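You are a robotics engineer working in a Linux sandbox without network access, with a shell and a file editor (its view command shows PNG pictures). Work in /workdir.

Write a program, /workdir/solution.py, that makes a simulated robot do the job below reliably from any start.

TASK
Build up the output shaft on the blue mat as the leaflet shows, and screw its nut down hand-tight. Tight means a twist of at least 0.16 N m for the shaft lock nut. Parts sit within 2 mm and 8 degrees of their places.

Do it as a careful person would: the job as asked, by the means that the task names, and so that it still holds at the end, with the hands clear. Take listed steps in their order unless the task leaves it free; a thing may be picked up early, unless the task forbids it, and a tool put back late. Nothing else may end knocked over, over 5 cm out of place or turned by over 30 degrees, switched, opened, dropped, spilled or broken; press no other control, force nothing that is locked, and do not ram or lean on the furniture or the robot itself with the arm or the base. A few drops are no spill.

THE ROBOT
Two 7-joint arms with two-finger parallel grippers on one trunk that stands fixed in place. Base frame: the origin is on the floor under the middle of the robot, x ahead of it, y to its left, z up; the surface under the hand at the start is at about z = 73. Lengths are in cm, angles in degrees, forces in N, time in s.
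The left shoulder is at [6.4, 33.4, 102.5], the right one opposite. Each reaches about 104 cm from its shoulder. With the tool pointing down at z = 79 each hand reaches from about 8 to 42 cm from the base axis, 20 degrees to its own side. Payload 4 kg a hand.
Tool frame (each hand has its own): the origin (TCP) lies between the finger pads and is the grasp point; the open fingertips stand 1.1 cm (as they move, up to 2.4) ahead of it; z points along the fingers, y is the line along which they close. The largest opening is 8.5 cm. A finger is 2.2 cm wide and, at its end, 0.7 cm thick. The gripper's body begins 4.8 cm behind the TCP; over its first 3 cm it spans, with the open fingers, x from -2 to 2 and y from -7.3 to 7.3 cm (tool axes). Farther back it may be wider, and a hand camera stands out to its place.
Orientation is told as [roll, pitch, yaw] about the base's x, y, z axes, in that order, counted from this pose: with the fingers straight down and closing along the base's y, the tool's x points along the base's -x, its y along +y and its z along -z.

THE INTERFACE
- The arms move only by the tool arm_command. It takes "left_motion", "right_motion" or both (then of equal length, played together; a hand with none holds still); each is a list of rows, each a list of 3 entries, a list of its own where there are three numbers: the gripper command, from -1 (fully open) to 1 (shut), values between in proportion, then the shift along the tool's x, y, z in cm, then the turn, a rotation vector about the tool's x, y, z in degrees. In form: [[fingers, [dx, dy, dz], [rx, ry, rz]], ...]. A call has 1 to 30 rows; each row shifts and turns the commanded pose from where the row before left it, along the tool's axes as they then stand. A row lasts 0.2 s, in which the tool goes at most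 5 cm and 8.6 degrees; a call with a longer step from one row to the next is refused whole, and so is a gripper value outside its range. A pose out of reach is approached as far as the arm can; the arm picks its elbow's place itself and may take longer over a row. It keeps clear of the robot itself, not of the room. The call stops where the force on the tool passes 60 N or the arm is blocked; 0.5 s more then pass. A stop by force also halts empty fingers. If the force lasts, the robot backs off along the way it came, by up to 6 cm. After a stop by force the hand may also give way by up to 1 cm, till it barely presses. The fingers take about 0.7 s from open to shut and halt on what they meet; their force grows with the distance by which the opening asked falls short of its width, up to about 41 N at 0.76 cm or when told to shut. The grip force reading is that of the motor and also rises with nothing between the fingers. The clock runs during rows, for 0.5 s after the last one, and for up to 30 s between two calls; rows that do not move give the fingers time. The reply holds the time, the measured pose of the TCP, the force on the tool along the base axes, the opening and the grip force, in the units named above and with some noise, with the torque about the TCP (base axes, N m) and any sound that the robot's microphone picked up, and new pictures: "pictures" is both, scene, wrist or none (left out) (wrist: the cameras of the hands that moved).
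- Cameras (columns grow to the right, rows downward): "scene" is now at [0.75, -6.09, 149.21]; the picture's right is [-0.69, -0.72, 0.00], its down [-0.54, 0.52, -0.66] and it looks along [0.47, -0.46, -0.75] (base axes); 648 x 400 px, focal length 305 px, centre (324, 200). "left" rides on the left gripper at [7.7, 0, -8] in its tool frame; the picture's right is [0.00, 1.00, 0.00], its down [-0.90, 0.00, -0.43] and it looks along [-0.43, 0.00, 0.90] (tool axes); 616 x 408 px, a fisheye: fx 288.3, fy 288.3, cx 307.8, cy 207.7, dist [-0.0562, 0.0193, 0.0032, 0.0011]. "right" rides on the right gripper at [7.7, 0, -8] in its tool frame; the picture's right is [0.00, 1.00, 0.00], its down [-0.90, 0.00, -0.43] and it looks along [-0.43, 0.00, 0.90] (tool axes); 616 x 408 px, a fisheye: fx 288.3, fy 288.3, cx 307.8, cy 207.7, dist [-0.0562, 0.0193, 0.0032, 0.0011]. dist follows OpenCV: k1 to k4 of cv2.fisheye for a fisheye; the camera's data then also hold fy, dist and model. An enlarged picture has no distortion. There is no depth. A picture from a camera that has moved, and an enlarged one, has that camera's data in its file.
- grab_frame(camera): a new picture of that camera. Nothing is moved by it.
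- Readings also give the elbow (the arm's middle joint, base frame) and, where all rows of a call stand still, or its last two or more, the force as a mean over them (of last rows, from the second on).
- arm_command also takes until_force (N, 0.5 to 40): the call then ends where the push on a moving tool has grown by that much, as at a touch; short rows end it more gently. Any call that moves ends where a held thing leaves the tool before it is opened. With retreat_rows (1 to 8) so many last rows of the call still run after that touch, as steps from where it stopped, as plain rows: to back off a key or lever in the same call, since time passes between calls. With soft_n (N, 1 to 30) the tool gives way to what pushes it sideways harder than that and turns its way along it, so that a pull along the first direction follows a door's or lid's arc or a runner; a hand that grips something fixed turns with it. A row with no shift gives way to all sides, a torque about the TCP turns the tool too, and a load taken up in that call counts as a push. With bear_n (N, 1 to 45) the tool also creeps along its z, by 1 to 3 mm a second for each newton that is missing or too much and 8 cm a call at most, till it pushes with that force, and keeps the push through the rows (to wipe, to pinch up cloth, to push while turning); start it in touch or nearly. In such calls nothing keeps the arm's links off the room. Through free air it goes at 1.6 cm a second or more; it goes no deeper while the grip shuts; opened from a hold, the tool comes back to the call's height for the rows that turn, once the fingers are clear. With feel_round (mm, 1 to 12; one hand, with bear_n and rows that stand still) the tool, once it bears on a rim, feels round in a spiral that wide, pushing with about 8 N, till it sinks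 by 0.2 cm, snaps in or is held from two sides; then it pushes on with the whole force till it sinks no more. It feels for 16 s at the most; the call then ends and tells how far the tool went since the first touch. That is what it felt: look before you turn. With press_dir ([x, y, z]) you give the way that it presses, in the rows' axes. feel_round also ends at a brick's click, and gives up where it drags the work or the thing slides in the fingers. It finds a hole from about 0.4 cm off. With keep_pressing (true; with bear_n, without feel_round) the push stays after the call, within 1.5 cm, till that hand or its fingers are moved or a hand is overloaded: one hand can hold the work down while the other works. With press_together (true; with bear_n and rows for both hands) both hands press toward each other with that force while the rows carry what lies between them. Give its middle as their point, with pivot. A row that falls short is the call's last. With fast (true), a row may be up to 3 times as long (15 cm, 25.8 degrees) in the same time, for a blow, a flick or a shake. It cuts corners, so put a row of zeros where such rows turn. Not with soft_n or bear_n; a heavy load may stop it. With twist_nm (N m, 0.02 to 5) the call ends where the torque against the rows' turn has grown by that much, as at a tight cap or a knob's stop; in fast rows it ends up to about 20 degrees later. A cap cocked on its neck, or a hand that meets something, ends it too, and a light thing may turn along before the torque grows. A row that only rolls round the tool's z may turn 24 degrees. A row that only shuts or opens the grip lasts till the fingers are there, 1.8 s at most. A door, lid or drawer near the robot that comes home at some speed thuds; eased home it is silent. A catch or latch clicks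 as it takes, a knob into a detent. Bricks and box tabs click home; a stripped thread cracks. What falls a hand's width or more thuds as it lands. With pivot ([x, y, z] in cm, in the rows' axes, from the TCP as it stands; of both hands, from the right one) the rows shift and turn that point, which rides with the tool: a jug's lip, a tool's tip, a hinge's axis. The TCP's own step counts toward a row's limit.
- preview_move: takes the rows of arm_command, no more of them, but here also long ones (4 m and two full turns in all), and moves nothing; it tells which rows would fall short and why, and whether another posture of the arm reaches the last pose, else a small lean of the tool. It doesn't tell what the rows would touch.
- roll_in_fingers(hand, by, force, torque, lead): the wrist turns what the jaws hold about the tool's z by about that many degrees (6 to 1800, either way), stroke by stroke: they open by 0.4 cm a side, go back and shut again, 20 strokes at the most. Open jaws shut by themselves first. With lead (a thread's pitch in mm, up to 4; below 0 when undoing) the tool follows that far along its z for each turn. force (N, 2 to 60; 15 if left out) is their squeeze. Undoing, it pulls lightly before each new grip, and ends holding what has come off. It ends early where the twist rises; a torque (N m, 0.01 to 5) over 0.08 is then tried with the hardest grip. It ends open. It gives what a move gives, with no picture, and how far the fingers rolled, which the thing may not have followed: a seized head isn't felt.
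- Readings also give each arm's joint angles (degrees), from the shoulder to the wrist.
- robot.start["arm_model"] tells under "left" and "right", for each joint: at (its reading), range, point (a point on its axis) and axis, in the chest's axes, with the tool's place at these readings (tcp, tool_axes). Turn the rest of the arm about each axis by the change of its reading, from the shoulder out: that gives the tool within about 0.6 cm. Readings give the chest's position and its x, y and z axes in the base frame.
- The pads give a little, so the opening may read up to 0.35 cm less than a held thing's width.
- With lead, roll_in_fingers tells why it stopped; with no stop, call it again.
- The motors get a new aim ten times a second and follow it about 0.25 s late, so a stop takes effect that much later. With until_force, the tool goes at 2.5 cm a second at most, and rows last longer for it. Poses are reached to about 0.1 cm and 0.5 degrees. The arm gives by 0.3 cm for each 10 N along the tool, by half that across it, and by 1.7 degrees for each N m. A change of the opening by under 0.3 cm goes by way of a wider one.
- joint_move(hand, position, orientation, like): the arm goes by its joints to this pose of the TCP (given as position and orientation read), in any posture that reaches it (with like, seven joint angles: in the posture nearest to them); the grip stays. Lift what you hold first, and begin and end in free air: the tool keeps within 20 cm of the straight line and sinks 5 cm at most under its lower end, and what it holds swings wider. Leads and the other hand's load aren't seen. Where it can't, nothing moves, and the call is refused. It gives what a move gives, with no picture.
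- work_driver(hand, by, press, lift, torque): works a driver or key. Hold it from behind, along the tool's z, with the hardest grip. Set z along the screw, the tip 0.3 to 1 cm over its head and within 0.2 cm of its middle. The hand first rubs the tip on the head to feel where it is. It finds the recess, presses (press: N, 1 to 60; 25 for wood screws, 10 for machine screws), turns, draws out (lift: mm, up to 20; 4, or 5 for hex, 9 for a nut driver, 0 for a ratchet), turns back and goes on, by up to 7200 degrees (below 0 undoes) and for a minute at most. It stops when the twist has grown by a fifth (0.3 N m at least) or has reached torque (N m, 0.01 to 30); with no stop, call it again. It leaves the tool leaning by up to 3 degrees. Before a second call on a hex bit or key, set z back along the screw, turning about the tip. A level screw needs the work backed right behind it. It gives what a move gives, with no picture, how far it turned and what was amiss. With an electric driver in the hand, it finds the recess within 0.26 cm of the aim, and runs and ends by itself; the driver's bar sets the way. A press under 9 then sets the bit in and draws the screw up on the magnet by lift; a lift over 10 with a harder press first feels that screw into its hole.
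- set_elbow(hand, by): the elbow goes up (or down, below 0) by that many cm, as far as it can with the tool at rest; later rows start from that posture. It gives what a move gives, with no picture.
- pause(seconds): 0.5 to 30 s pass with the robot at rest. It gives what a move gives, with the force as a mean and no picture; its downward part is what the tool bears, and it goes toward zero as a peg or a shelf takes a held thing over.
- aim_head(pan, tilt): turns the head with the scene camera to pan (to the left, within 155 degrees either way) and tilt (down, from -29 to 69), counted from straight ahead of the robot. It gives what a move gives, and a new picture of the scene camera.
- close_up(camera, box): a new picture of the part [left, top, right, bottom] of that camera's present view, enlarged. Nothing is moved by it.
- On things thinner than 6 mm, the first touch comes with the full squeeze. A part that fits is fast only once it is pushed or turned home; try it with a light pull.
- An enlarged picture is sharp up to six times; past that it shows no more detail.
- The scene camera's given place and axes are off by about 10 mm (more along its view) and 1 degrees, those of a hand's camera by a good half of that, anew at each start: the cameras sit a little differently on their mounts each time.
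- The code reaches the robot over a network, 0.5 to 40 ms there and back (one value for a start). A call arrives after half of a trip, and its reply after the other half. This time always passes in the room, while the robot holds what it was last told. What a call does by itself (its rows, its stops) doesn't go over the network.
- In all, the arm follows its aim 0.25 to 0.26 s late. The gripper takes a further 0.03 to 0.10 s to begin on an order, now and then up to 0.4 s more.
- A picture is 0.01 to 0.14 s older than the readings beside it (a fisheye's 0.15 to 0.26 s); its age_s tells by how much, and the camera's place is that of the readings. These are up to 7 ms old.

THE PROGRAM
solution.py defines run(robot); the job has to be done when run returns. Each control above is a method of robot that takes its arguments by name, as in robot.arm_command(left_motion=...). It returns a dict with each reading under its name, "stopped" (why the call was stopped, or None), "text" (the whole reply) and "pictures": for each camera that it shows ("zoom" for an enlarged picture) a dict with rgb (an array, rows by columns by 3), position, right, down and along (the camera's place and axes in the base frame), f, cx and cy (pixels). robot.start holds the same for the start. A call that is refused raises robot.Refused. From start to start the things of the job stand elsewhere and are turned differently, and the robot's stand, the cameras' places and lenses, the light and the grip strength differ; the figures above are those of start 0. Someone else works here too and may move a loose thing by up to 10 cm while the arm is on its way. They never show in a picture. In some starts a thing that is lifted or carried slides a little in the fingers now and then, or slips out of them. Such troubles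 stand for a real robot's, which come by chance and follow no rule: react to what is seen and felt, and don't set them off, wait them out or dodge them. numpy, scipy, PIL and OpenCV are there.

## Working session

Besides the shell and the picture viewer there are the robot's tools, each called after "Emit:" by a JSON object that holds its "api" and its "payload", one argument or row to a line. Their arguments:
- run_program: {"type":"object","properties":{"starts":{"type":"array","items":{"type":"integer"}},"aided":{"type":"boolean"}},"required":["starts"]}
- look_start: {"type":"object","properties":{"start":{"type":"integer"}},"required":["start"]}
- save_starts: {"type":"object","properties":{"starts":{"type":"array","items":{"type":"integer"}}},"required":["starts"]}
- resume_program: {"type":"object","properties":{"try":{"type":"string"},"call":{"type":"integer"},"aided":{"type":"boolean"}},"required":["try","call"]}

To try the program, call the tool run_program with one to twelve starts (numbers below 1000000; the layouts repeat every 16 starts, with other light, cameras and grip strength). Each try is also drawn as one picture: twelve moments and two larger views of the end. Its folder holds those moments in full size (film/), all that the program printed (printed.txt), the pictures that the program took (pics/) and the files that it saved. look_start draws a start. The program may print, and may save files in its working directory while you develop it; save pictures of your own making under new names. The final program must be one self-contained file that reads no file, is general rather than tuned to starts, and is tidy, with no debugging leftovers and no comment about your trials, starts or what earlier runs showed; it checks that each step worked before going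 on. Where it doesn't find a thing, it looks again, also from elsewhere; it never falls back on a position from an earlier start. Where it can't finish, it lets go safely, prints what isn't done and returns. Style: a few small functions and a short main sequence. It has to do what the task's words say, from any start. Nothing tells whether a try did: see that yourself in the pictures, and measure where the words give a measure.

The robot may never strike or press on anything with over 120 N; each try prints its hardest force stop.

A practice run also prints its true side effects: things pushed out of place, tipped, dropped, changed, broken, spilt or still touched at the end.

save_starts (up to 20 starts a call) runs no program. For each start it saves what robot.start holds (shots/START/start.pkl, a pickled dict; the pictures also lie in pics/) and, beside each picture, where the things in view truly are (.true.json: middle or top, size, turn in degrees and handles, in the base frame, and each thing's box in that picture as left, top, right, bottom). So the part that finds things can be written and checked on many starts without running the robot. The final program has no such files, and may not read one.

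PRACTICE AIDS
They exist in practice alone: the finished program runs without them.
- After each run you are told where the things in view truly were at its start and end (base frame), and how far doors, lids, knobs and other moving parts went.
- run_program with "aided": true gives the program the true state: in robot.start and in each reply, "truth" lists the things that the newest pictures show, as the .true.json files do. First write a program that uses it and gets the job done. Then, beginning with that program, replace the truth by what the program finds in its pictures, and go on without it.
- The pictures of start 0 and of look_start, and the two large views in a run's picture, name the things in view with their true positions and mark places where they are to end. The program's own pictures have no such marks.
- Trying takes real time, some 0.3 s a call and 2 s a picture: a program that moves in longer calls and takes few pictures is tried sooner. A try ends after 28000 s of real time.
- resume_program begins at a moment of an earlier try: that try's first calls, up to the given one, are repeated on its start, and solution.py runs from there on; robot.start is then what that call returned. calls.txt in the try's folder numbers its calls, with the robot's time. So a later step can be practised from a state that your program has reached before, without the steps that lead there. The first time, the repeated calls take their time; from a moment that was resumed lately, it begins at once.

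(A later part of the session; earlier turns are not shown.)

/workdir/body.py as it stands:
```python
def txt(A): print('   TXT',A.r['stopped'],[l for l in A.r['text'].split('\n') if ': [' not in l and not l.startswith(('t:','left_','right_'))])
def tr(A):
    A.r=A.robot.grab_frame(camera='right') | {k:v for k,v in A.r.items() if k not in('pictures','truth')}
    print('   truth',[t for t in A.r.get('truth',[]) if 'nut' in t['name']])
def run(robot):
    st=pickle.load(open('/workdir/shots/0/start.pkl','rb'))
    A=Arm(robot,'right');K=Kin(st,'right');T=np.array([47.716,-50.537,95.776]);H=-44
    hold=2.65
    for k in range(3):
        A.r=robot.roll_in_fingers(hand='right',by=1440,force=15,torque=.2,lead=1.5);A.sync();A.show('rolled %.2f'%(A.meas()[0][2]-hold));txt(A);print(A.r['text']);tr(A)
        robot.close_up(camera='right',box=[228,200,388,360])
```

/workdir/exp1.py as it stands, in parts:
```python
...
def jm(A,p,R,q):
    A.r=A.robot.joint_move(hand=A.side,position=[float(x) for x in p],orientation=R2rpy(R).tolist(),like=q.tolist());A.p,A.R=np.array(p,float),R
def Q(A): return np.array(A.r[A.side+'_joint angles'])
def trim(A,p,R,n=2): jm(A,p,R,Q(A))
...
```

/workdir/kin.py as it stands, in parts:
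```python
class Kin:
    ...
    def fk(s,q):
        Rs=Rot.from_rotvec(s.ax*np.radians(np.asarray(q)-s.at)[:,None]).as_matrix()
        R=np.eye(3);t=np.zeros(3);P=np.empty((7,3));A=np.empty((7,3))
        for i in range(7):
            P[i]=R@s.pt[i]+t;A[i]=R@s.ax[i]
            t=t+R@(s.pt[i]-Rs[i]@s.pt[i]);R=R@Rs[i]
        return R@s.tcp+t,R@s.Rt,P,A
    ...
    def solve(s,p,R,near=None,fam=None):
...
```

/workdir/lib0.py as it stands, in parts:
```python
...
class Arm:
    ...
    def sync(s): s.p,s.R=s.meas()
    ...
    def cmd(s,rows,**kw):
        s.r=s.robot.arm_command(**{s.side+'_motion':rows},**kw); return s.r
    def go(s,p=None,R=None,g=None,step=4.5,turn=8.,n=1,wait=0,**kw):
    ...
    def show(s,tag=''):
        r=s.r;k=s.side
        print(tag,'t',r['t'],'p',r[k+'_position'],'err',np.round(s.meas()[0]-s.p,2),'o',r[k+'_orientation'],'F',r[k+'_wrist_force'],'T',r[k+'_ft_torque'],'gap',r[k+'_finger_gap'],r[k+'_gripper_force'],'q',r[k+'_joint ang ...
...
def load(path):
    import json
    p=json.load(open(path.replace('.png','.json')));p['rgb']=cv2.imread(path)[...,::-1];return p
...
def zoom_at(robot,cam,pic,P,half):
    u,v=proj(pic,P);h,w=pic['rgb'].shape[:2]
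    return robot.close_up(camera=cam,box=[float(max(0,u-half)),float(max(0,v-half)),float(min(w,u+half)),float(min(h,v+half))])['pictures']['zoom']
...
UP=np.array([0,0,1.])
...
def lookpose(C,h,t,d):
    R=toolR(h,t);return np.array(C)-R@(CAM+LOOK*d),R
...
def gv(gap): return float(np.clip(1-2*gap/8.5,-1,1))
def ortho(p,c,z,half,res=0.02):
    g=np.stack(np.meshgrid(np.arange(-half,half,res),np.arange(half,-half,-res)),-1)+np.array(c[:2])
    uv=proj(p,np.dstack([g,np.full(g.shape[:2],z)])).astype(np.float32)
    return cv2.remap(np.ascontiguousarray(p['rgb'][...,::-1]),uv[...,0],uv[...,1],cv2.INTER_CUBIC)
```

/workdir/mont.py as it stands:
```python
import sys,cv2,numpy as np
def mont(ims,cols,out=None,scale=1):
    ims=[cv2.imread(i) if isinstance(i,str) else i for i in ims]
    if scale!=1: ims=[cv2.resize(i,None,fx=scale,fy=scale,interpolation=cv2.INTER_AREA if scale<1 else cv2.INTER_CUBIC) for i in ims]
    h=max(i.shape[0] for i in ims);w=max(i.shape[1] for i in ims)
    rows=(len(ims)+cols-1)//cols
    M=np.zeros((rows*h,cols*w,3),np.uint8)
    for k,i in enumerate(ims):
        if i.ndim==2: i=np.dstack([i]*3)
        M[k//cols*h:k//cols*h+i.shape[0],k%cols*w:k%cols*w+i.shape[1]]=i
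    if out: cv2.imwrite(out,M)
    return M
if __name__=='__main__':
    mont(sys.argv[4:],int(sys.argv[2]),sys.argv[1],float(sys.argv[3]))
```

View /workdir/v/a.png

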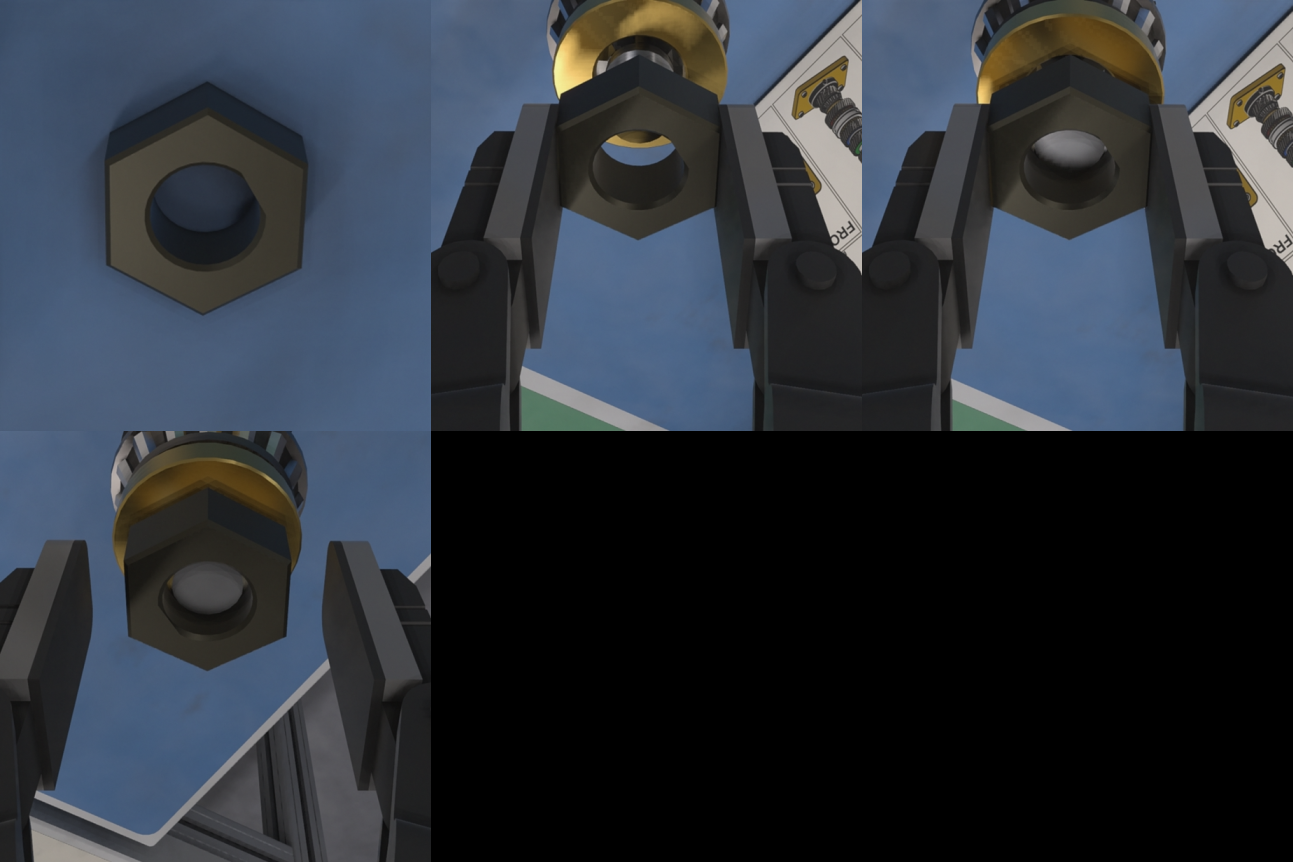

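Emit:
{"api": "resume_program", "payload": {
  "try": "runs/014_start0",
  "call": 392,
  "aided": true
}}

```text
start 0: the program ran to its end; ended at 798 s after 9 calls; force stops 0; side effects: none; picture: runs/015_start0/film.png
truly, at the start (base frame, cm): shaft bearing cone middle [61.8, -34.3, 73.8], turned 142.0 degrees; bronze thrust ring middle [28.0, -70.6, 73.4], turned -176.0 degrees; needle cage middle [60.3, -19.9, 74.1], turned 5.0 degrees; red-marked gear middle [53.6, -39.2, 74.1], turned 154.0 degrees; brass synchro ring middle [25.9, -59.8, 73.4], turned -11.0 degrees; dark synchro hub middle [53.4, -25.3, 73.8], turned 172.0 degrees; grooved shift sleeve middle [36.8, -57.5, 73.8], turned 128.0 degrees; needle cage middle [40.4, -74.4, 74.1], turned -164.0 degrees; brass synchro ring middle [72.4, -32.8, 73.4], turned -133.0 degrees; blue-marked gear middle [36.1, -44.7, 74.1], turned 10.0 degrees; wide black distance ring middle [66.8, -40.1, 73.4], turned 47.0 degrees; green-marked gear middle [29.2, -50.3, 73.7], turned -45.0 degrees; bright distance collar middle [34.3, -65.8, 73.5], turned 123.0 degrees; yellow-marked gear middle [44.9, -33.7, 73.7], turned -40.0 degrees; white-marked gear middle [65.9, -25.8, 73.7], turned 36.0 degrees; shaft bearing cone middle [42.9, -65.4, 73.8], turned 77.0 degrees
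truly, at the end (base frame, cm): shaft bearing cone middle [47.8, -50.5, 77.8], turned 96.0 degrees; red-marked gear middle [47.7, -50.5, 80.6], turned 163.0 degrees; brass synchro ring middle [47.8, -50.5, 81.3], turned -14.0 degrees; grooved shift sleeve middle [47.7, -50.6, 82.5], turned 127.0 degrees; brass synchro ring middle [47.8, -50.5, 83.7], turned -170.0 degrees; blue-marked gear middle [47.8, -50.5, 84.4], turned 4.0 degrees; wide black distance ring middle [47.8, -50.5, 85.9], turned -4.0 degrees; green-marked gear middle [47.8, -50.5, 87.0], turned -14.0 degrees; bright distance collar middle [47.7, -50.5, 88.3], turned 137.0 degrees; yellow-marked gear middle [47.8, -50.5, 89.5], turned -73.0 degrees; white-marked gear middle [47.8, -50.5, 90.9], turned -14.0 degrees; shaft bearing cone middle [47.7, -50.6, 92.5], turned 91.0 degrees; bronze thrust ring middle [47.8, -50.5, 93.7], turned -36.0 degrees; shaft lock nut middle [47.7, -50.5, 94.9], turned -36.0 degrees; output shaft leaflet middle [69.7, -62.5, 86.3], turned -138.0 degrees
 'strokes: 6', 'stopped: the twist at the wrist rose to the torque asked for']
t: 786.0
left_position: [34.89, 15.09, 112.17]
left_orientation: [0.0, 0.0, 0.0]
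left_wrist_force: [-0.1, -0.4, 1.0]
left_mean force: [-0.04, 0.04, -0.01]
left_ft_torque: [-0.01, -0.02, -0.02]
left_finger_gap: 8.54
left_gripper_force: 0.1
left_joint angles: [34.1, 3.5, 2.7, 89.0, -0.2, 87.5, 148.6]
left_elbow: [8.22, 32.01, 144.4]
right_position: [47.71, -50.49, 97.18]
right_orientation: [0.4, 0.7, 147.8]
right_wrist_force: [-0.2, -0.4, 0.2]
right_mean force: [-0.08, -0.1, 0.04]
right_ft_torque: [0.01, -0.04, 0.02]
right_finger_gap: 4.52
right_gripper_force: 0.1
right_joint angles: [-10.0, 23.1, 18.0, 92.4, -7.2, 65.1, -2.5]
right_elbow: [22.25, -36.63, 141.11]
chest position: [0.0, -0.0, 102.46]
chest axes: [[1.0, 0.0, 0.0], [0.0, 1.0, 0.0], [0.0, 0.0, 1.0]]
head pan, tilt: [-43.8, 48.9]
fingers rolled: 579.0
strokes: 6
stopped: the twist at the wrist rose to the torque asked for
   truth [{'name': 'shaft lock nut', 'centre': [47.7, -50.5, 94.9], 'size': [3.5, 3.0, 1.3], 'yaw': -33.0, 'tilt': 0, 'foot_top_z': [94.2, 95.5]}]
rolled 94.55 t 797.7 p [47.71, -50.48, 97.2] err [0. 0. 0.] o [0.3, 0.7, 144.5] F [-0.3, -0.2, -0.8] T [0.01, -0.02, -0.02] gap 4.52 0.1 q [-9.6, 23.1, 18.6, 92.3, -7.4, 65.2, -5.6]
   TXT the twist at the wrist rose to the torque asked for ['fingers rolled: 2.0', 'strokes: 2', 'stopped: the twist at the wrist rose to the torque asked for']
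t: 797.7
left_position: [34.89, 15.09, 112.17]
left_orientation: [0.0, 0.0, 0.0]
left_wrist_force: [0.8, -0.4, -1.1]
left_mean force: [0.14, -0.06, -0.08]
left_ft_torque: [-0.04, -0.01, -0.02]
left_finger_gap: 8.54
left_gripper_force: 0.2
left_joint angles: [34.1, 3.5, 2.7, 89.0, -0.2, 87.5, 148.6]
left_elbow: [8.22, 32.01, 144.4]
right_position: [47.71, -50.48, 97.2]
right_orientation: [0.3, 0.7, 144.5]
right_wrist_force: [-0.3, -0.2, -0.8]
right_mean force: [0.07, -0.15, 0.0]
right_ft_torque: [0.01, -0.02, -0.02]
right_finger_gap: 4.52
right_gripper_force: 0.1
right_joint angles: [-9.6, 23.1, 18.6, 92.3, -7.4, 65.2, -5.6]
right_elbow: [22.35, -36.19, 141.3]
chest position: [0.0, -0.0, 102.46]
chest axes: [[1.0, 0.0, 0.0], [0.0, 1.0, 0.0], [0.0, 0.0, 1.0]]
head pan, tilt: [-43.8, 48.9]
fingers rolled: 2.0
strokes: 2
stopped: the twist at the wrist rose to the torque asked for
   truth [{'name': 'shaft lock nut', 'centre': [47.7, -50.5, 94.9], 'size': [3.5, 3.0, 1.3], 'yaw': -36.0, 'tilt': 0, 'foot_top_z': [94.2, 95.5]}]
```

```bash
cd /workdir; grep -v '^left\|^chest\|^head' runs/015_start0/printed.txt | cut -c1-300 | head -30; python3 mont.py v/a.png 3 .7 runs/015_start0/pics/*zoom.png
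```

```text
rolled 94.66 t 721.2 p [47.75, -50.44, 97.31] err [0. 0. 0.] o [-0.4, -0.6, -51.4] F [0.1, 0.3, -0.7] T [0.0, -0.02, 0.02] gap 4.52 0.1 q [20.2, 36.4, 70.9, 92.9, -34.9, 75.8, -175.5]
   TXT None ['fingers rolled: 850.0', 'strokes: 6']
t: 721.2
right_position: [47.75, -50.44, 97.31]
right_orientation: [-0.4, -0.6, -51.4]
right_wrist_force: [0.1, 0.3, -0.7]
right_mean force: [0.12, -0.22, 0.07]
right_ft_torque: [0.0, -0.02, 0.02]
right_finger_gap: 4.52
right_gripper_force: 0.1
right_joint angles: [20.2, 36.4, 70.9, 92.9, -34.9, 75.8, -175.5]
right_elbow: [30.13, -25.12, 135.64]
fingers rolled: 850.0
strokes: 6
   truth [{'name': 'shaft lock nut', 'centre': [47.7, -50.5, 95.1], 'size': [3.5, 3.0, 1.3], 'yaw': -171.0, 'tilt': 0, 'foot_top_z': [94.5, 95.8]}]
rolled 94.53 t 786.0 p [47.71, -50.49, 97.18] err [0. 0. 0.] o [0.4, 0.7, 147.8] F [-0.2, -0.4, 0.2] T [0.01, -0.04, 0.02] gap 4.52 0.1 q [-10.0, 23.1, 18.0, 92.4, -7.2, 65.1, -2.5]
   TXT the twist at the wrist rose to the torque asked for ['fingers rolled: 579.0', 'strokes: 6', 'stopped: the twist at the wrist rose to the torque asked for']
t: 786.0
right_position: [47.71, -50.49, 97.18]
right_orientation: [0.4, 0.7, 147.8]
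right_wrist_force: [-0.2, -0.4, 0.2]
right_mean force: [-0.08, -0.1, 0.04]
right_ft_torque: [0.01, -0.04, 0.02]
right_finger_gap: 4.52
right_gripper_force: 0.1
right_joint angles: [-10.0, 23.1, 18.0, 92.4, -7.2, 65.1, -2.5]
right_elbow: [22.25, -36.63, 141.11]
fingers rolled: 579.0
strokes: 6
stopped: the twist at the wrist rose to the torque asked for
```

View /workdir/v/a.png

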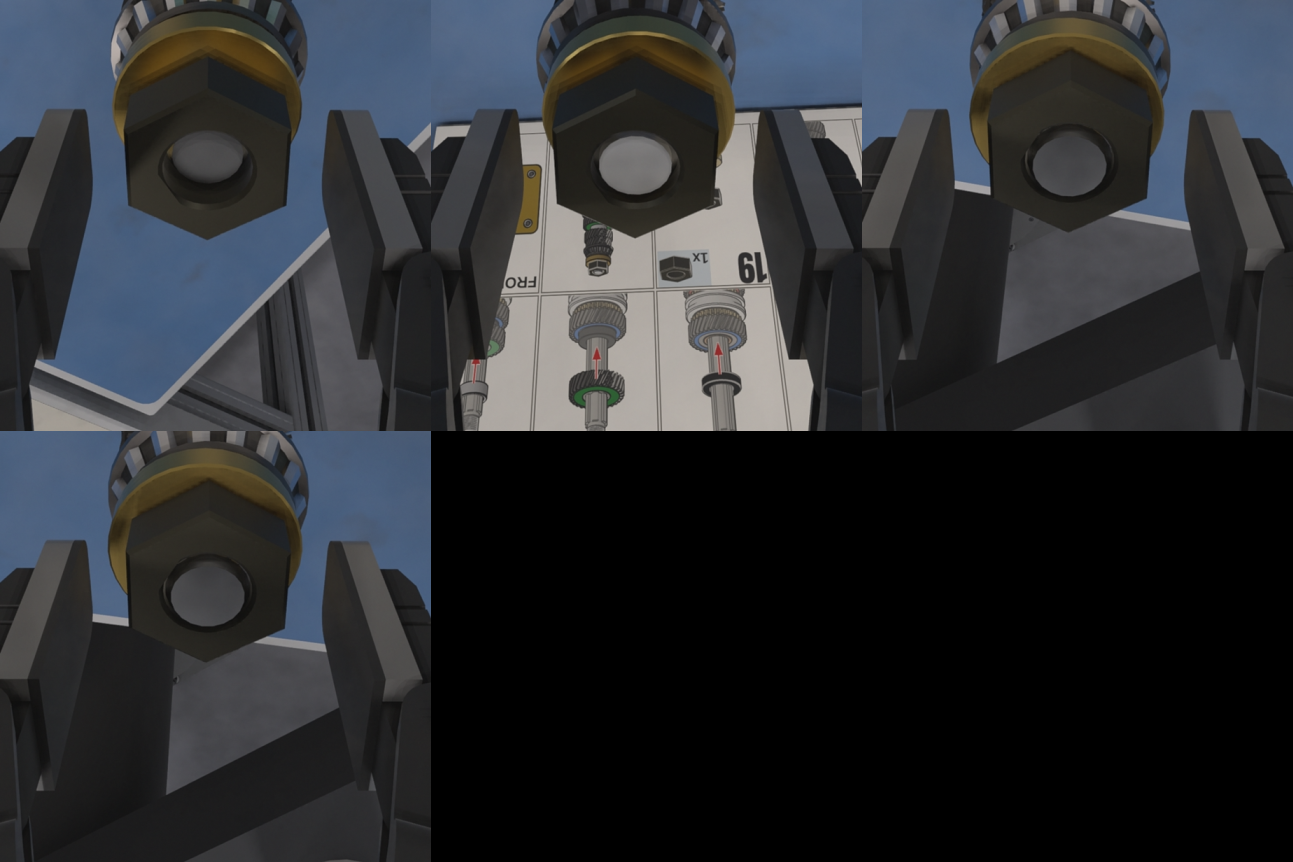

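```bash
cd /workdir; tail -1 runs/015_start0/calls.txt; python3 - <<'E'
s=open('body.py').read()
i=s.index("    hold=2.65")
s=s[:i]+'''    hold=2.65
    p0,R0_,q0=A.p,A.R,Q(A)
    def side():
        A.go(A.p+UP*10,g=-1.);q1=Q(A);p1,R1=A.p,A.R
        p,R=lookpose([T[0],T[1],94.15],-110,62,22);q=K.solve(p,R,fam=1);print(p,q)
        jm(A,p+UP*8,R,q);A.go(p)
        robot.pause(seconds=.5);pic=robot.grab_frame(camera='right')['pictures']['right'];zoom_at(robot,'right',pic,[T[0],T[1],94.15],51)
        A.go(p+UP*8);jm(A,p1,R1,q1);A.go(p0+UP*2,g=gv(4.5));trim(A,p0,R0_)
    side()
    for k in range(4):
        A.go(g=1.,wait=5);A.show('shut')
        o=A.r['right_orientation'][2]
        for j in range(6):
            A.cmd([[1.,[0,0,0],[0,0,1.]]]+[[1.,[0,0,0],[0,0,0]]]*2,twist_nm=.3);A.sync();A.show('turn');tr(A)
            if abs(A.r['right_ft_torque'][2])>.3 or A.r['stopped']: break
        break
    A.go(g=gv(4.5),wait=3)
    side()
'''
open('body.py','w').write(s)
E
cat lib0.py kin.py exp1.py body.py > solution.py
```

```text
401 797.8 s close_up
```

View /workdir/start0/pics/000_scene.png

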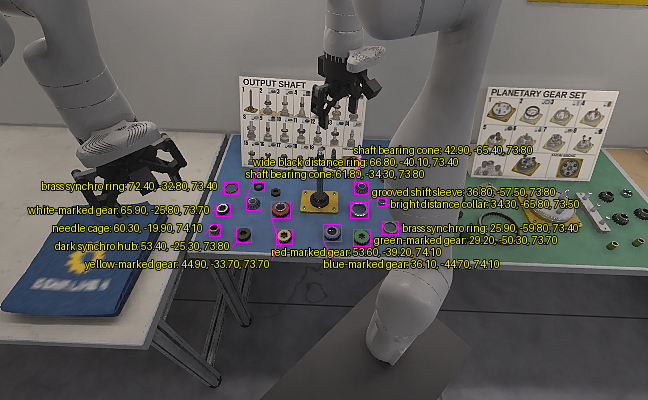

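Emit:
{"api": "resume_program", "payload": {
  "try": "runs/015_start0",
  "call": 401,
  "aided": true
}}

```text
start 0: the program ran to its end; ended at 837 s after 28 calls; force stops 0; side effects: none; picture: runs/016_start0/film.png
truly, at the start (base frame, cm): shaft bearing cone middle [61.8, -34.3, 73.8], turned 142.0 degrees; bronze thrust ring middle [28.0, -70.6, 73.4], turned -176.0 degrees; needle cage middle [60.3, -19.9, 74.1], turned 5.0 degrees; red-marked gear middle [53.6, -39.2, 74.1], turned 154.0 degrees; brass synchro ring middle [25.9, -59.8, 73.4], turned -11.0 degrees; dark synchro hub middle [53.4, -25.3, 73.8], turned 172.0 degrees; grooved shift sleeve middle [36.8, -57.5, 73.8], turned 128.0 degrees; needle cage middle [40.4, -74.4, 74.1], turned -164.0 degrees; brass synchro ring middle [72.4, -32.8, 73.4], turned -133.0 degrees; blue-marked gear middle [36.1, -44.7, 74.1], turned 10.0 degrees; wide black distance ring middle [66.8, -40.1, 73.4], turned 47.0 degrees; green-marked gear middle [29.2, -50.3, 73.7], turned -45.0 degrees; bright distance collar middle [34.3, -65.8, 73.5], turned 123.0 degrees; yellow-marked gear middle [44.9, -33.7, 73.7], turned -40.0 degrees; white-marked gear middle [65.9, -25.8, 73.7], turned 36.0 degrees; shaft bearing cone middle [42.9, -65.4, 73.8], turned 77.0 degrees
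truly, at the end (base frame, cm): shaft bearing cone middle [47.8, -50.5, 77.8], turned 96.0 degrees; red-marked gear middle [47.7, -50.5, 80.6], turned 163.0 degrees; brass synchro ring middle [47.8, -50.5, 81.3], turned -14.0 degrees; grooved shift sleeve middle [47.7, -50.6, 82.5], turned 127.0 degrees; brass synchro ring middle [47.8, -50.5, 83.7], turned -170.0 degrees; blue-marked gear middle [47.8, -50.5, 84.4], turned 4.0 degrees; wide black distance ring middle [47.8, -50.5, 85.9], turned -4.0 degrees; green-marked gear middle [47.8, -50.5, 87.0], turned -14.0 degrees; bright distance collar middle [47.7, -50.5, 88.3], turned 137.0 degrees; yellow-marked gear middle [47.8, -50.5, 89.5], turned -73.0 degrees; white-marked gear middle [47.8, -50.5, 90.9], turned -14.0 degrees; shaft bearing cone middle [47.7, -50.6, 92.5], turned 91.0 degrees; bronze thrust ring middle [47.8, -50.5, 93.7], turned -36.0 degrees; shaft lock nut middle [47.7, -50.5, 94.9], turned -38.0 degrees; output shaft leaflet middle [69.7, -62.5, 86.3], turned -138.0 degrees
[ 51.58122826 -39.91737265  98.13819019] [43.36063934 57.10721988 51.18096063 75.62517497 15.97144643 87.15715149
 66.49411197]
shut t 816.0 p [47.71, -50.5, 97.13] err [ 0.   -0.02 -0.07] o [0.4, 0.7, 144.5] F [-0.4, 0.3, 0.7] T [0.02, 0.0, -0.12] gap 3.01 40.8 q [-7.2, 23.4, 22.1, 92.4, -9.0, 65.3, -4.2]
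turn t 817.6 p [47.71, -50.5, 97.13] err [0. 0. 0.] o [0.4, 0.7, 143.9] F [-2.2, -2.5, 0.3] T [-0.01, 0.0, 0.23] gap 3.01 40.9 q [-7.0, 23.5, 22.3, 92.4, -9.0, 65.4, -4.8]
   truth [{'name': 'shaft lock nut', 'centre': [47.8, -50.5, 94.9], 'size': [3.5, 3.0, 1.3], 'yaw': -36.0, 'tilt': 0, 'foot_top_z': [94.2, 95.5]}]
turn t 818.7 p [47.71, -50.5, 97.13] err [0. 0. 0.] o [0.4, 0.7, 142.8] F [-0.2, -0.2, 0.7] T [-0.03, 0.0, 0.25] gap 3.01 41.2 q [-6.9, 23.5, 22.5, 92.4, -9.1, 65.4, -5.8]
   truth [{'name': 'shaft lock nut', 'centre': [47.7, -50.5, 94.9], 'size': [3.5, 3.0, 1.3], 'yaw': -37.0, 'tilt': 0, 'foot_top_z': [94.2, 95.5]}]
turn t 819.8 p [47.71, -50.5, 97.13] err [0. 0. 0.] o [0.4, 0.6, 142.0] F [-0.1, -0.6, 0.2] T [0.04, 0.04, 0.31] gap 3.01 40.8 q [-6.8, 23.6, 22.7, 92.3, -9.2, 65.5, -6.5]
   truth [{'name': 'shaft lock nut', 'centre': [47.7, -50.5, 94.9], 'size': [3.5, 3.0, 1.3], 'yaw': -38.0, 'tilt': 0, 'foot_top_z': [94.2, 95.5]}]
[ 51.58122826 -39.91737265  98.13819019] [43.36063934 57.10721988 51.18096063 75.62517497 15.97144643 87.15715149
 66.49411197]
```

```bash
cd /workdir; ls runs/016_start0/pics/*zoom.png;  python3 mont.py v/a.png 2 1 $(ls runs/016_start0/pics/*zoom.png | tail -2)
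```

```text
runs/016_start0/pics/461_zoom.png
runs/016_start0/pics/467_zoom.png
runs/016_start0/pics/486_zoom.png
```

View /workdir/v/a.png

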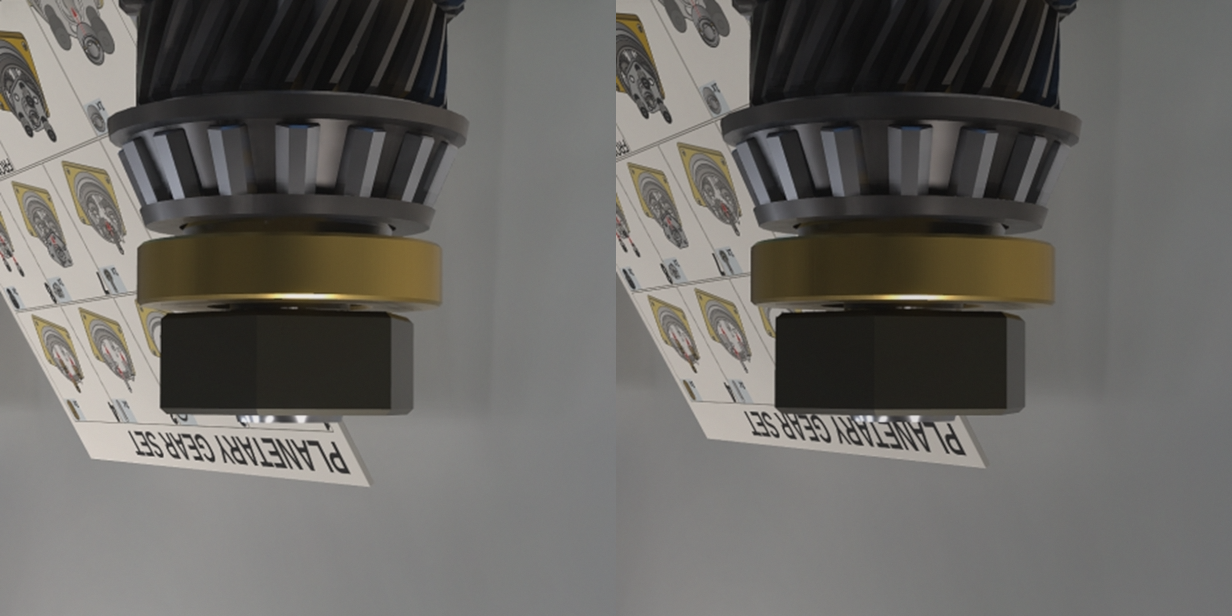

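```bash
cd /workdir; python3 - <<'E'
s=open('body.py').read()
i=s.index("    hold=2.65")
s=s[:i]+'''    A.go(g=1.,wait=5);A.show('shut');tr(A)
    R0_=A.R;p0=A.p
    for j in range(16):
        A.cmd([[1.,[0,0,0],[0,0,1.]]]+[[1.,[0,0,0],[0,0,0]]]*2);T_=[robot.pause(seconds=.5)['right_ft_torque'][2] for _ in range(3)];print(A.r['right_orientation'],np.mean(T_).round(3),A.r['right_finger_gap']);txt(A);tr(A)
        if np.mean(T_)>.55: break
    A.go(g=gv(4.5),wait=3);tr(A)
'''
open('body.py','w').write(s)
E
cat lib0.py kin.py exp1.py body.py > solution.py; grep -n . runs/015_start0/calls.txt | tail -10
```

```text
392:392 658.7 s close_up
393:393 721.2 s roll_in_fingers
394:394 721.2 s grab_frame
395:395 721.2 s close_up
396:396 786.0 s roll_in_fingers
397:397 786.0 s grab_frame
398:398 786.0 s close_up
399:399 797.7 s roll_in_fingers
400:400 797.8 s grab_frame
401:401 797.8 s close_up
```

Emit:
{"api": "resume_program", "payload": {
  "try": "runs/015_start0",
  "call": 401,
  "aided": true
}}

```text
start 0: the program ran to its end; ended at 830 s after 39 calls; force stops 0; side effects: none; picture: runs/017_start0/film.png
truly, at the start (base frame, cm): shaft bearing cone middle [61.8, -34.3, 73.8], turned 142.0 degrees; bronze thrust ring middle [28.0, -70.6, 73.4], turned -176.0 degrees; needle cage middle [60.3, -19.9, 74.1], turned 5.0 degrees; red-marked gear middle [53.6, -39.2, 74.1], turned 154.0 degrees; brass synchro ring middle [25.9, -59.8, 73.4], turned -11.0 degrees; dark synchro hub middle [53.4, -25.3, 73.8], turned 172.0 degrees; grooved shift sleeve middle [36.8, -57.5, 73.8], turned 128.0 degrees; needle cage middle [40.4, -74.4, 74.1], turned -164.0 degrees; brass synchro ring middle [72.4, -32.8, 73.4], turned -133.0 degrees; blue-marked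 gear middle [36.1, -44.7, 74.1], turned 10.0 degrees; wide black distance ring middle [66.8, -40.1, 73.4], turned 47.0 degrees; green-marked gear middle [29.2, -50.3, 73.7], turned -45.0 degrees; bright distance collar middle [34.3, -65.8, 73.5], turned 123.0 degrees; yellow-marked gear middle [44.9, -33.7, 73.7], turned -40.0 degrees; white-marked gear middle [65.9, -25.8, 73.7], turned 36.0 degrees; shaft bearing cone middle [42.9, -65.4, 73.8], turned 77.0 degrees
truly, at the end (base frame, cm): shaft bearing cone middle [47.8, -50.5, 77.8], turned 96.0 degrees; red-marked gear middle [47.7, -50.5, 80.6], turned 163.0 degrees; brass synchro ring middle [47.8, -50.5, 81.3], turned -14.0 degrees; grooved shift sleeve middle [47.7, -50.6, 82.5], turned 127.0 degrees; brass synchro ring middle [47.8, -50.5, 83.7], turned -170.0 degrees; blue-marked gear middle [47.8, -50.5, 84.4], turned 4.0 degrees; wide black distance ring middle [47.8, -50.5, 85.9], turned -4.0 degrees; green-marked gear middle [47.8, -50.5, 87.0], turned -14.0 degrees; bright distance collar middle [47.7, -50.5, 88.3], turned 137.0 degrees; yellow-marked gear middle [47.8, -50.5, 89.5], turned -73.0 degrees; white-marked gear middle [47.8, -50.5, 90.9], turned -14.0 degrees; shaft bearing cone middle [47.7, -50.6, 92.5], turned 91.0 degrees; bronze thrust ring middle [47.8, -50.5, 93.7], turned -36.0 degrees; shaft lock nut middle [47.7, -50.5, 94.9], turned -41.0 degrees; output shaft leaflet middle [69.7, -62.5, 86.3], turned -138.0 degrees
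shut t 799.7 p [47.7, -50.48, 97.23] err [0. 0. 0.] o [0.3, 0.7, 144.4] F [0.0, 0.0, 0.5] T [-0.03, 0.02, -0.07] gap 3.0 41.1 q [-9.6, 23.1, 18.6, 92.4, -7.4, 65.2, -5.7]
   truth [{'name': 'shaft lock nut', 'centre': [47.7, -50.5, 94.9], 'size': [3.5, 3.0, 1.3], 'yaw': -36.0, 'tilt': 0, 'foot_top_z': [94.2, 95.5]}]
[0.3, 0.7, 143.7] 0.27 3.0
   TXT None []
   truth [{'name': 'shaft lock nut', 'centre': [47.7, -50.5, 94.9], 'size': [3.5, 3.0, 1.3], 'yaw': -37.0, 'tilt': 0, 'foot_top_z': [94.2, 95.5]}]
[0.3, 0.7, 142.8] 0.247 3.0
   TXT None []
   truth [{'name': 'shaft lock nut', 'centre': [47.7, -50.5, 94.9], 'size': [3.5, 3.0, 1.3], 'yaw': -37.0, 'tilt': 0, 'foot_top_z': [94.2, 95.5]}]
[0.3, 0.6, 141.7] 0.273 3.0
   TXT None []
   truth [{'name': 'shaft lock nut', 'centre': [47.7, -50.5, 94.9], 'size': [3.5, 3.0, 1.3], 'yaw': -38.0, 'tilt': 0, 'foot_top_z': [94.2, 95.5]}]
[0.3, 0.6, 140.8] 0.237 3.0
   TXT None []
   truth [{'name': 'shaft lock nut', 'centre': [47.7, -50.5, 94.9], 'size': [3.5, 3.0, 1.3], 'yaw': -39.0, 'tilt': 0, 'foot_top_z': [94.2, 95.5]}]
[0.4, 0.5, 139.8] 0.273 3.0
   TXT None []
   truth [{'name': 'shaft lock nut', 'centre': [47.8, -50.5, 94.9], 'size': [3.5, 3.0, 1.3], 'yaw': -40.0, 'tilt': 0, 'foot_top_z': [94.2, 95.5]}]
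[0.4, 0.5, 139.0] 0.313 3.0
   TXT None []
   truth [{'name': 'shaft lock nut', 'centre': [47.7, -50.5, 94.9], 'size': [3.5, 3.0, 1.3], 'yaw': -41.0, 'tilt': 0, 'foot_top_z': [94.2, 95.5]}]
[0.5, 0.9, 138.5] 0.587 3.0
   TXT None []
   truth [{'name': 'shaft lock nut', 'centre': [47.7, -50.5, 94.9], 'size': [3.5, 3.0, 1.3], 'yaw': -41.0, 'tilt': 0, 'foot_top_z': [94.2, 95.5]}]
   truth [{'name': 'shaft lock nut', 'centre': [47.7, -50.5, 94.9], 'size': [3.5, 3.0, 1.3], 'yaw': -41.0, 'tilt': 0, 'foot_top_z': [94.2, 95.5]}]
```

```bash
cd /workdir; python3 - <<'E'
import json,glob,collections,pickle,numpy as np
S=collections.defaultdict(set)
for i in range(16):
    seen={}
    for f in glob.glob(f'shots/{i}/pics/*.true.json'):
        for t in json.load(open(f))['things']:
            S[t['name']].add((tuple(t['size'][1:]) if 'nut' not in t['name'] else t['size'][2],tuple(t['foot_top_z']),t['tilt']));seen[(t['name'],tuple(t['centre']))]=t
    st=pickle.load(open(f'shots/{i}/start.pkl','rb'))
    print(i,len(seen),st['left_position'],st['right_position'],st['head pan, tilt'],st['chest position'],[ (k,seen[k]['yaw']) for k in seen if 'leaflet' in k[0] or 'nut' in k[0]])
for k,v in S.items(): print(k,v)
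E
python3 - <<'E'
import sys;sys.path.insert(0,'/workdir')
from lib0 import *
from mont import mont
ims=[]
for i in range(16):
    st=pickle.load(open(f'/workdir/shots/{i}/start.pkl','rb'))
    im=ortho(st['pictures']['scene'],[60,-20],73,75,.45);cv2.putText(im,str(i),(3,20),0,.7,(0,255,255),2);ims.append(im)
mont(ims,4,'/workdir/v/a.png')
E
```

```text
0 16 [45.12, -8.94, 109.9] [41.74, -50.42, 109.12] [-43.8, 48.9] [0.0, -0.0, 102.46] []
1 16 [36.02, 10.8, 115.54] [41.08, -20.65, 115.06] [3.7, 49.6] [-0.0, 0.0, 102.48] []
2 16 [45.86, -2.85, 117.19] [42.69, -45.91, 113.43] [-50.8, 51.2] [-0.0, -0.02, 102.48] []
3 16 [54.27, -2.5, 109.05] [37.62, -54.94, 112.07] [-55.6, 48.8] [0.0, 0.01, 102.49] []
4 16 [37.58, -1.83, 111.93] [35.94, -40.76, 118.32] [-44.5, 49.4] [0.0, 0.01, 102.48] []
5 16 [54.1, -5.16, 107.47] [38.94, -49.2, 110.23] [-38.5, 51.3] [0.0, 0.02, 102.49] []
6 16 [44.99, 9.54, 108.6] [45.43, -29.85, 109.43] [0.9, 49.4] [-0.0, -0.01, 102.49] []
7 16 [43.4, 15.2, 108.01] [41.03, -20.77, 109.82] [-6.4, 50.0] [-0.02, 0.0, 102.47] []
8 16 [43.69, 14.35, 111.11] [41.19, -20.43, 116.26] [-15.9, 56.4] [0.01, 0.0, 102.48] []
9 16 [44.71, 10.69, 112.78] [40.66, -21.53, 111.38] [-5.3, 48.8] [0.01, 0.01, 102.5] []
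10 16 [36.72, 8.16, 116.06] [41.14, -20.56, 112.46] [5.3, 49.1] [0.01, 0.0, 102.48] []
11 16 [45.26, -8.08, 105.3] [41.06, -47.32, 113.04] [-46.0, 52.7] [0.02, -0.0, 102.5] []
12 16 [45.97, -1.09, 114.8] [36.52, -40.24, 116.71] [-51.9, 40.7] [-0.01, 0.01, 102.5] []
13 16 [37.35, -4.51, 112.35] [37.87, -38.97, 117.12] [-51.2, 55.9] [0.0, 0.01, 102.48] []
14 16 [45.4, -7.33, 105.32] [37.41, -56.8, 110.55] [-58.5, 55.0] [0.0, 0.0, 102.47] []
15 16 [54.28, -2.67, 111.03] [40.32, -49.68, 108.64] [-42.1, 56.1] [-0.01, -0.01, 102.5] []
shaft bearing cone {((4.3, 1.7), (73.0, 74.7), 0)}
bronze thrust ring {((4.0, 0.8), (73.0, 73.8), 0)}
needle cage {((2.7, 2.2), (73.0, 75.2), 0)}
red-marked gear {((6.0, 2.2), (73.0, 75.2), 0)}
brass synchro ring {((4.9, 0.8), (73.0, 73.8), 0)}
dark synchro hub {((4.2, 1.6), (73.0, 74.6), 0)}
grooved shift sleeve {((5.8, 1.6), (73.0, 74.6), 0)}
blue-marked gear {((5.5, 2.2), (73.0, 75.2), 0)}
wide black distance ring {((3.6, 0.8), (73.0, 73.8), 0)}
green-marked gear {((5.1, 1.4), (73.0, 74.4), 0)}
bright distance collar {((2.7, 1.1), (73.0, 74.1), 0)}
yellow-marked gear {((4.6, 1.4), (73.0, 74.4), 0)}
white-marked gear {((4.1, 1.4), (73.0, 74.4), 0)}
```

View /workdir/v/a.png

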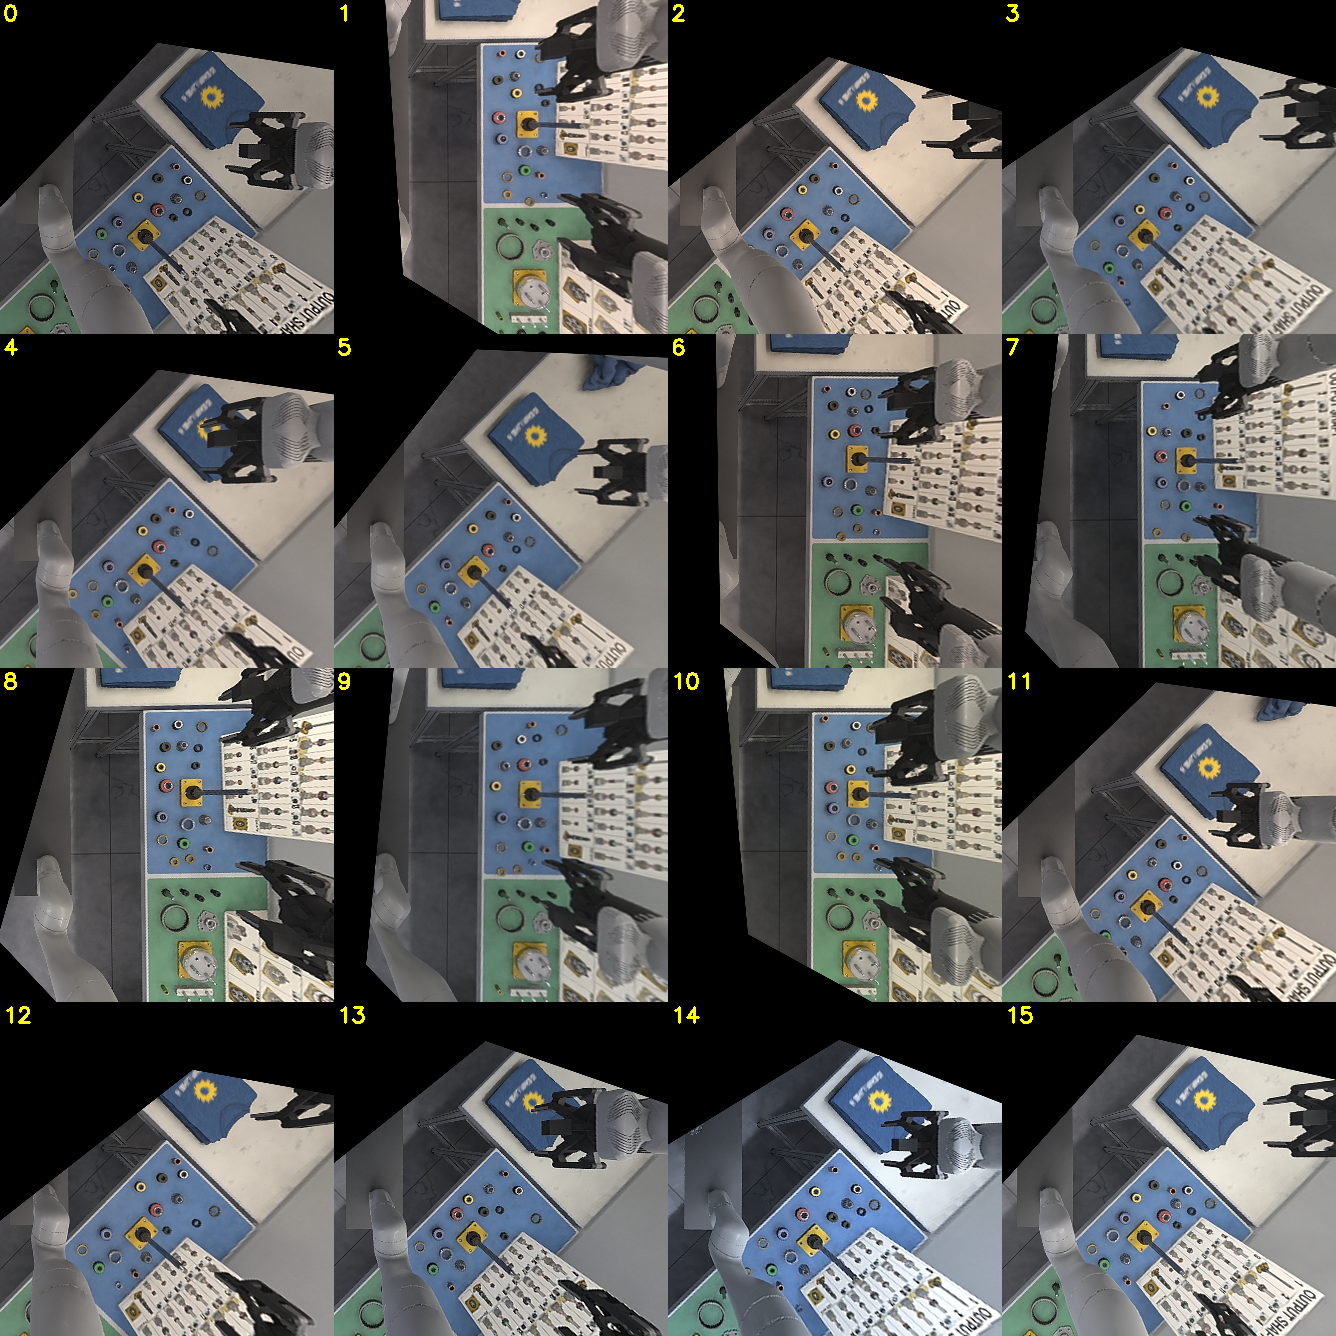

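```bash
cd /workdir; python3 - <<'E'
exec(open('lib0.py').read());exec(open('kin.py').read())
np.set_printoptions(suppress=True,precision=3,linewidth=200)
for n in (0,1):
  st=pickle.load(open(f'shots/{n}/start.pkl','rb'))
  for side in('left','right'):
    K=Kin(st,side);t,R,P,A=K.fk(np.zeros(7));print(side,K.lim[:,1]);print(np.c_[P,A]);print(t);print(R)
print(st.keys())
E
```

```text
left [175. 126. 175. 145. 175. 117. 175.]
[[  5.987  33.002  89.62    0.      0.     -1.   ]
 [  5.986  33.541 102.46   -0.      1.      0.   ]
 [  5.988  34.179 123.496  -0.      0.      1.   ]
 [  5.987  33.543 144.533  -0.      1.     -0.   ]
 [  5.978  32.9   165.378  -0.     -0.      1.   ]
 [  5.985  32.888 175.965  -0.001   1.     -0.   ]
 [  5.979  32.867 192.705  -0.      0.      1.   ]]
[  5.977  32.868 206.915]
[[-1.  0. -0.]
 [-0. -1.  0.]
 [-0.  0.  1.]]
right [175. 126. 175. 145. 175. 117. 175.]
[[  6.013 -32.998  89.62    0.      0.      1.   ]
 [  6.015 -33.537 102.46   -0.      1.      0.   ]
 [  6.018 -34.176 123.495   0.      0.     -1.   ]
 [  6.012 -33.542 144.531  -0.      1.      0.   ]
 [  6.007 -32.901 165.368   0.     -0.     -1.   ]
 [  6.004 -32.888 175.964  -0.      1.     -0.   ]
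 [  5.998 -32.869 192.704   0.     -0.     -1.   ]]
[  6.001 -32.87  206.914]
[[-1.  0. -0.]
 [-0. -1.  0.]
 [-0.  0.  1.]]
left [175. 126. 175. 145. 175. 117. 175.]
[[  6.     33.     89.64    0.      0.     -1.   ]
 [  5.999  33.533 102.48   -0.      1.      0.   ]
 [  6.002  34.172 123.519  -0.      0.      1.   ]
 [  5.994  33.535 144.555  -0.      1.     -0.   ]
 [  5.993  32.902 165.397  -0.      0.      1.   ]
 [  5.989  32.881 175.99   -0.      1.      0.   ]
 [  5.992  32.865 192.74    0.     -0.      1.   ]]
[  5.993  32.866 206.94 ]
[[-1.  0.  0.]
 [-0. -1. -0.]
 [ 0. -0.  1.]]
right [175. 126. 175. 145. 175. 117. 175.]
[[  6.    -33.     89.64    0.      0.      1.   ]
 [  6.003 -33.539 102.48    0.      1.      0.   ]
 [  5.998 -34.181 123.519   0.      0.     -1.   ]
 [  6.004 -33.541 144.554   0.      1.     -0.   ]
 [  5.997 -32.908 165.397   0.      0.     -1.   ]
 [  5.995 -32.887 175.984   0.      1.      0.   ]
 [  5.989 -32.862 192.734   0.      0.     -1.   ]]
[  5.993 -32.858 206.934]
[[-1. -0. -0.]
 [ 0. -1. -0.]
 [-0. -0.  1.]]
dict_keys(['stopped', 'text', 't', 'left_position', 'left_orientation', 'left_wrist_force', 'left_ft_torque', 'left_finger_gap', 'left_gripper_force', 'left_joint angles', 'left_elbow', 'right_position', 'right_orientation', 'right_wrist_force', 'right_ft_torque', 'right_finger_gap', 'right_gripper_force', 'right_joint angles', 'right_elbow', 'chest position', 'chest axes', 'head pan, tilt', 'pictures', 'arm_model'])
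```

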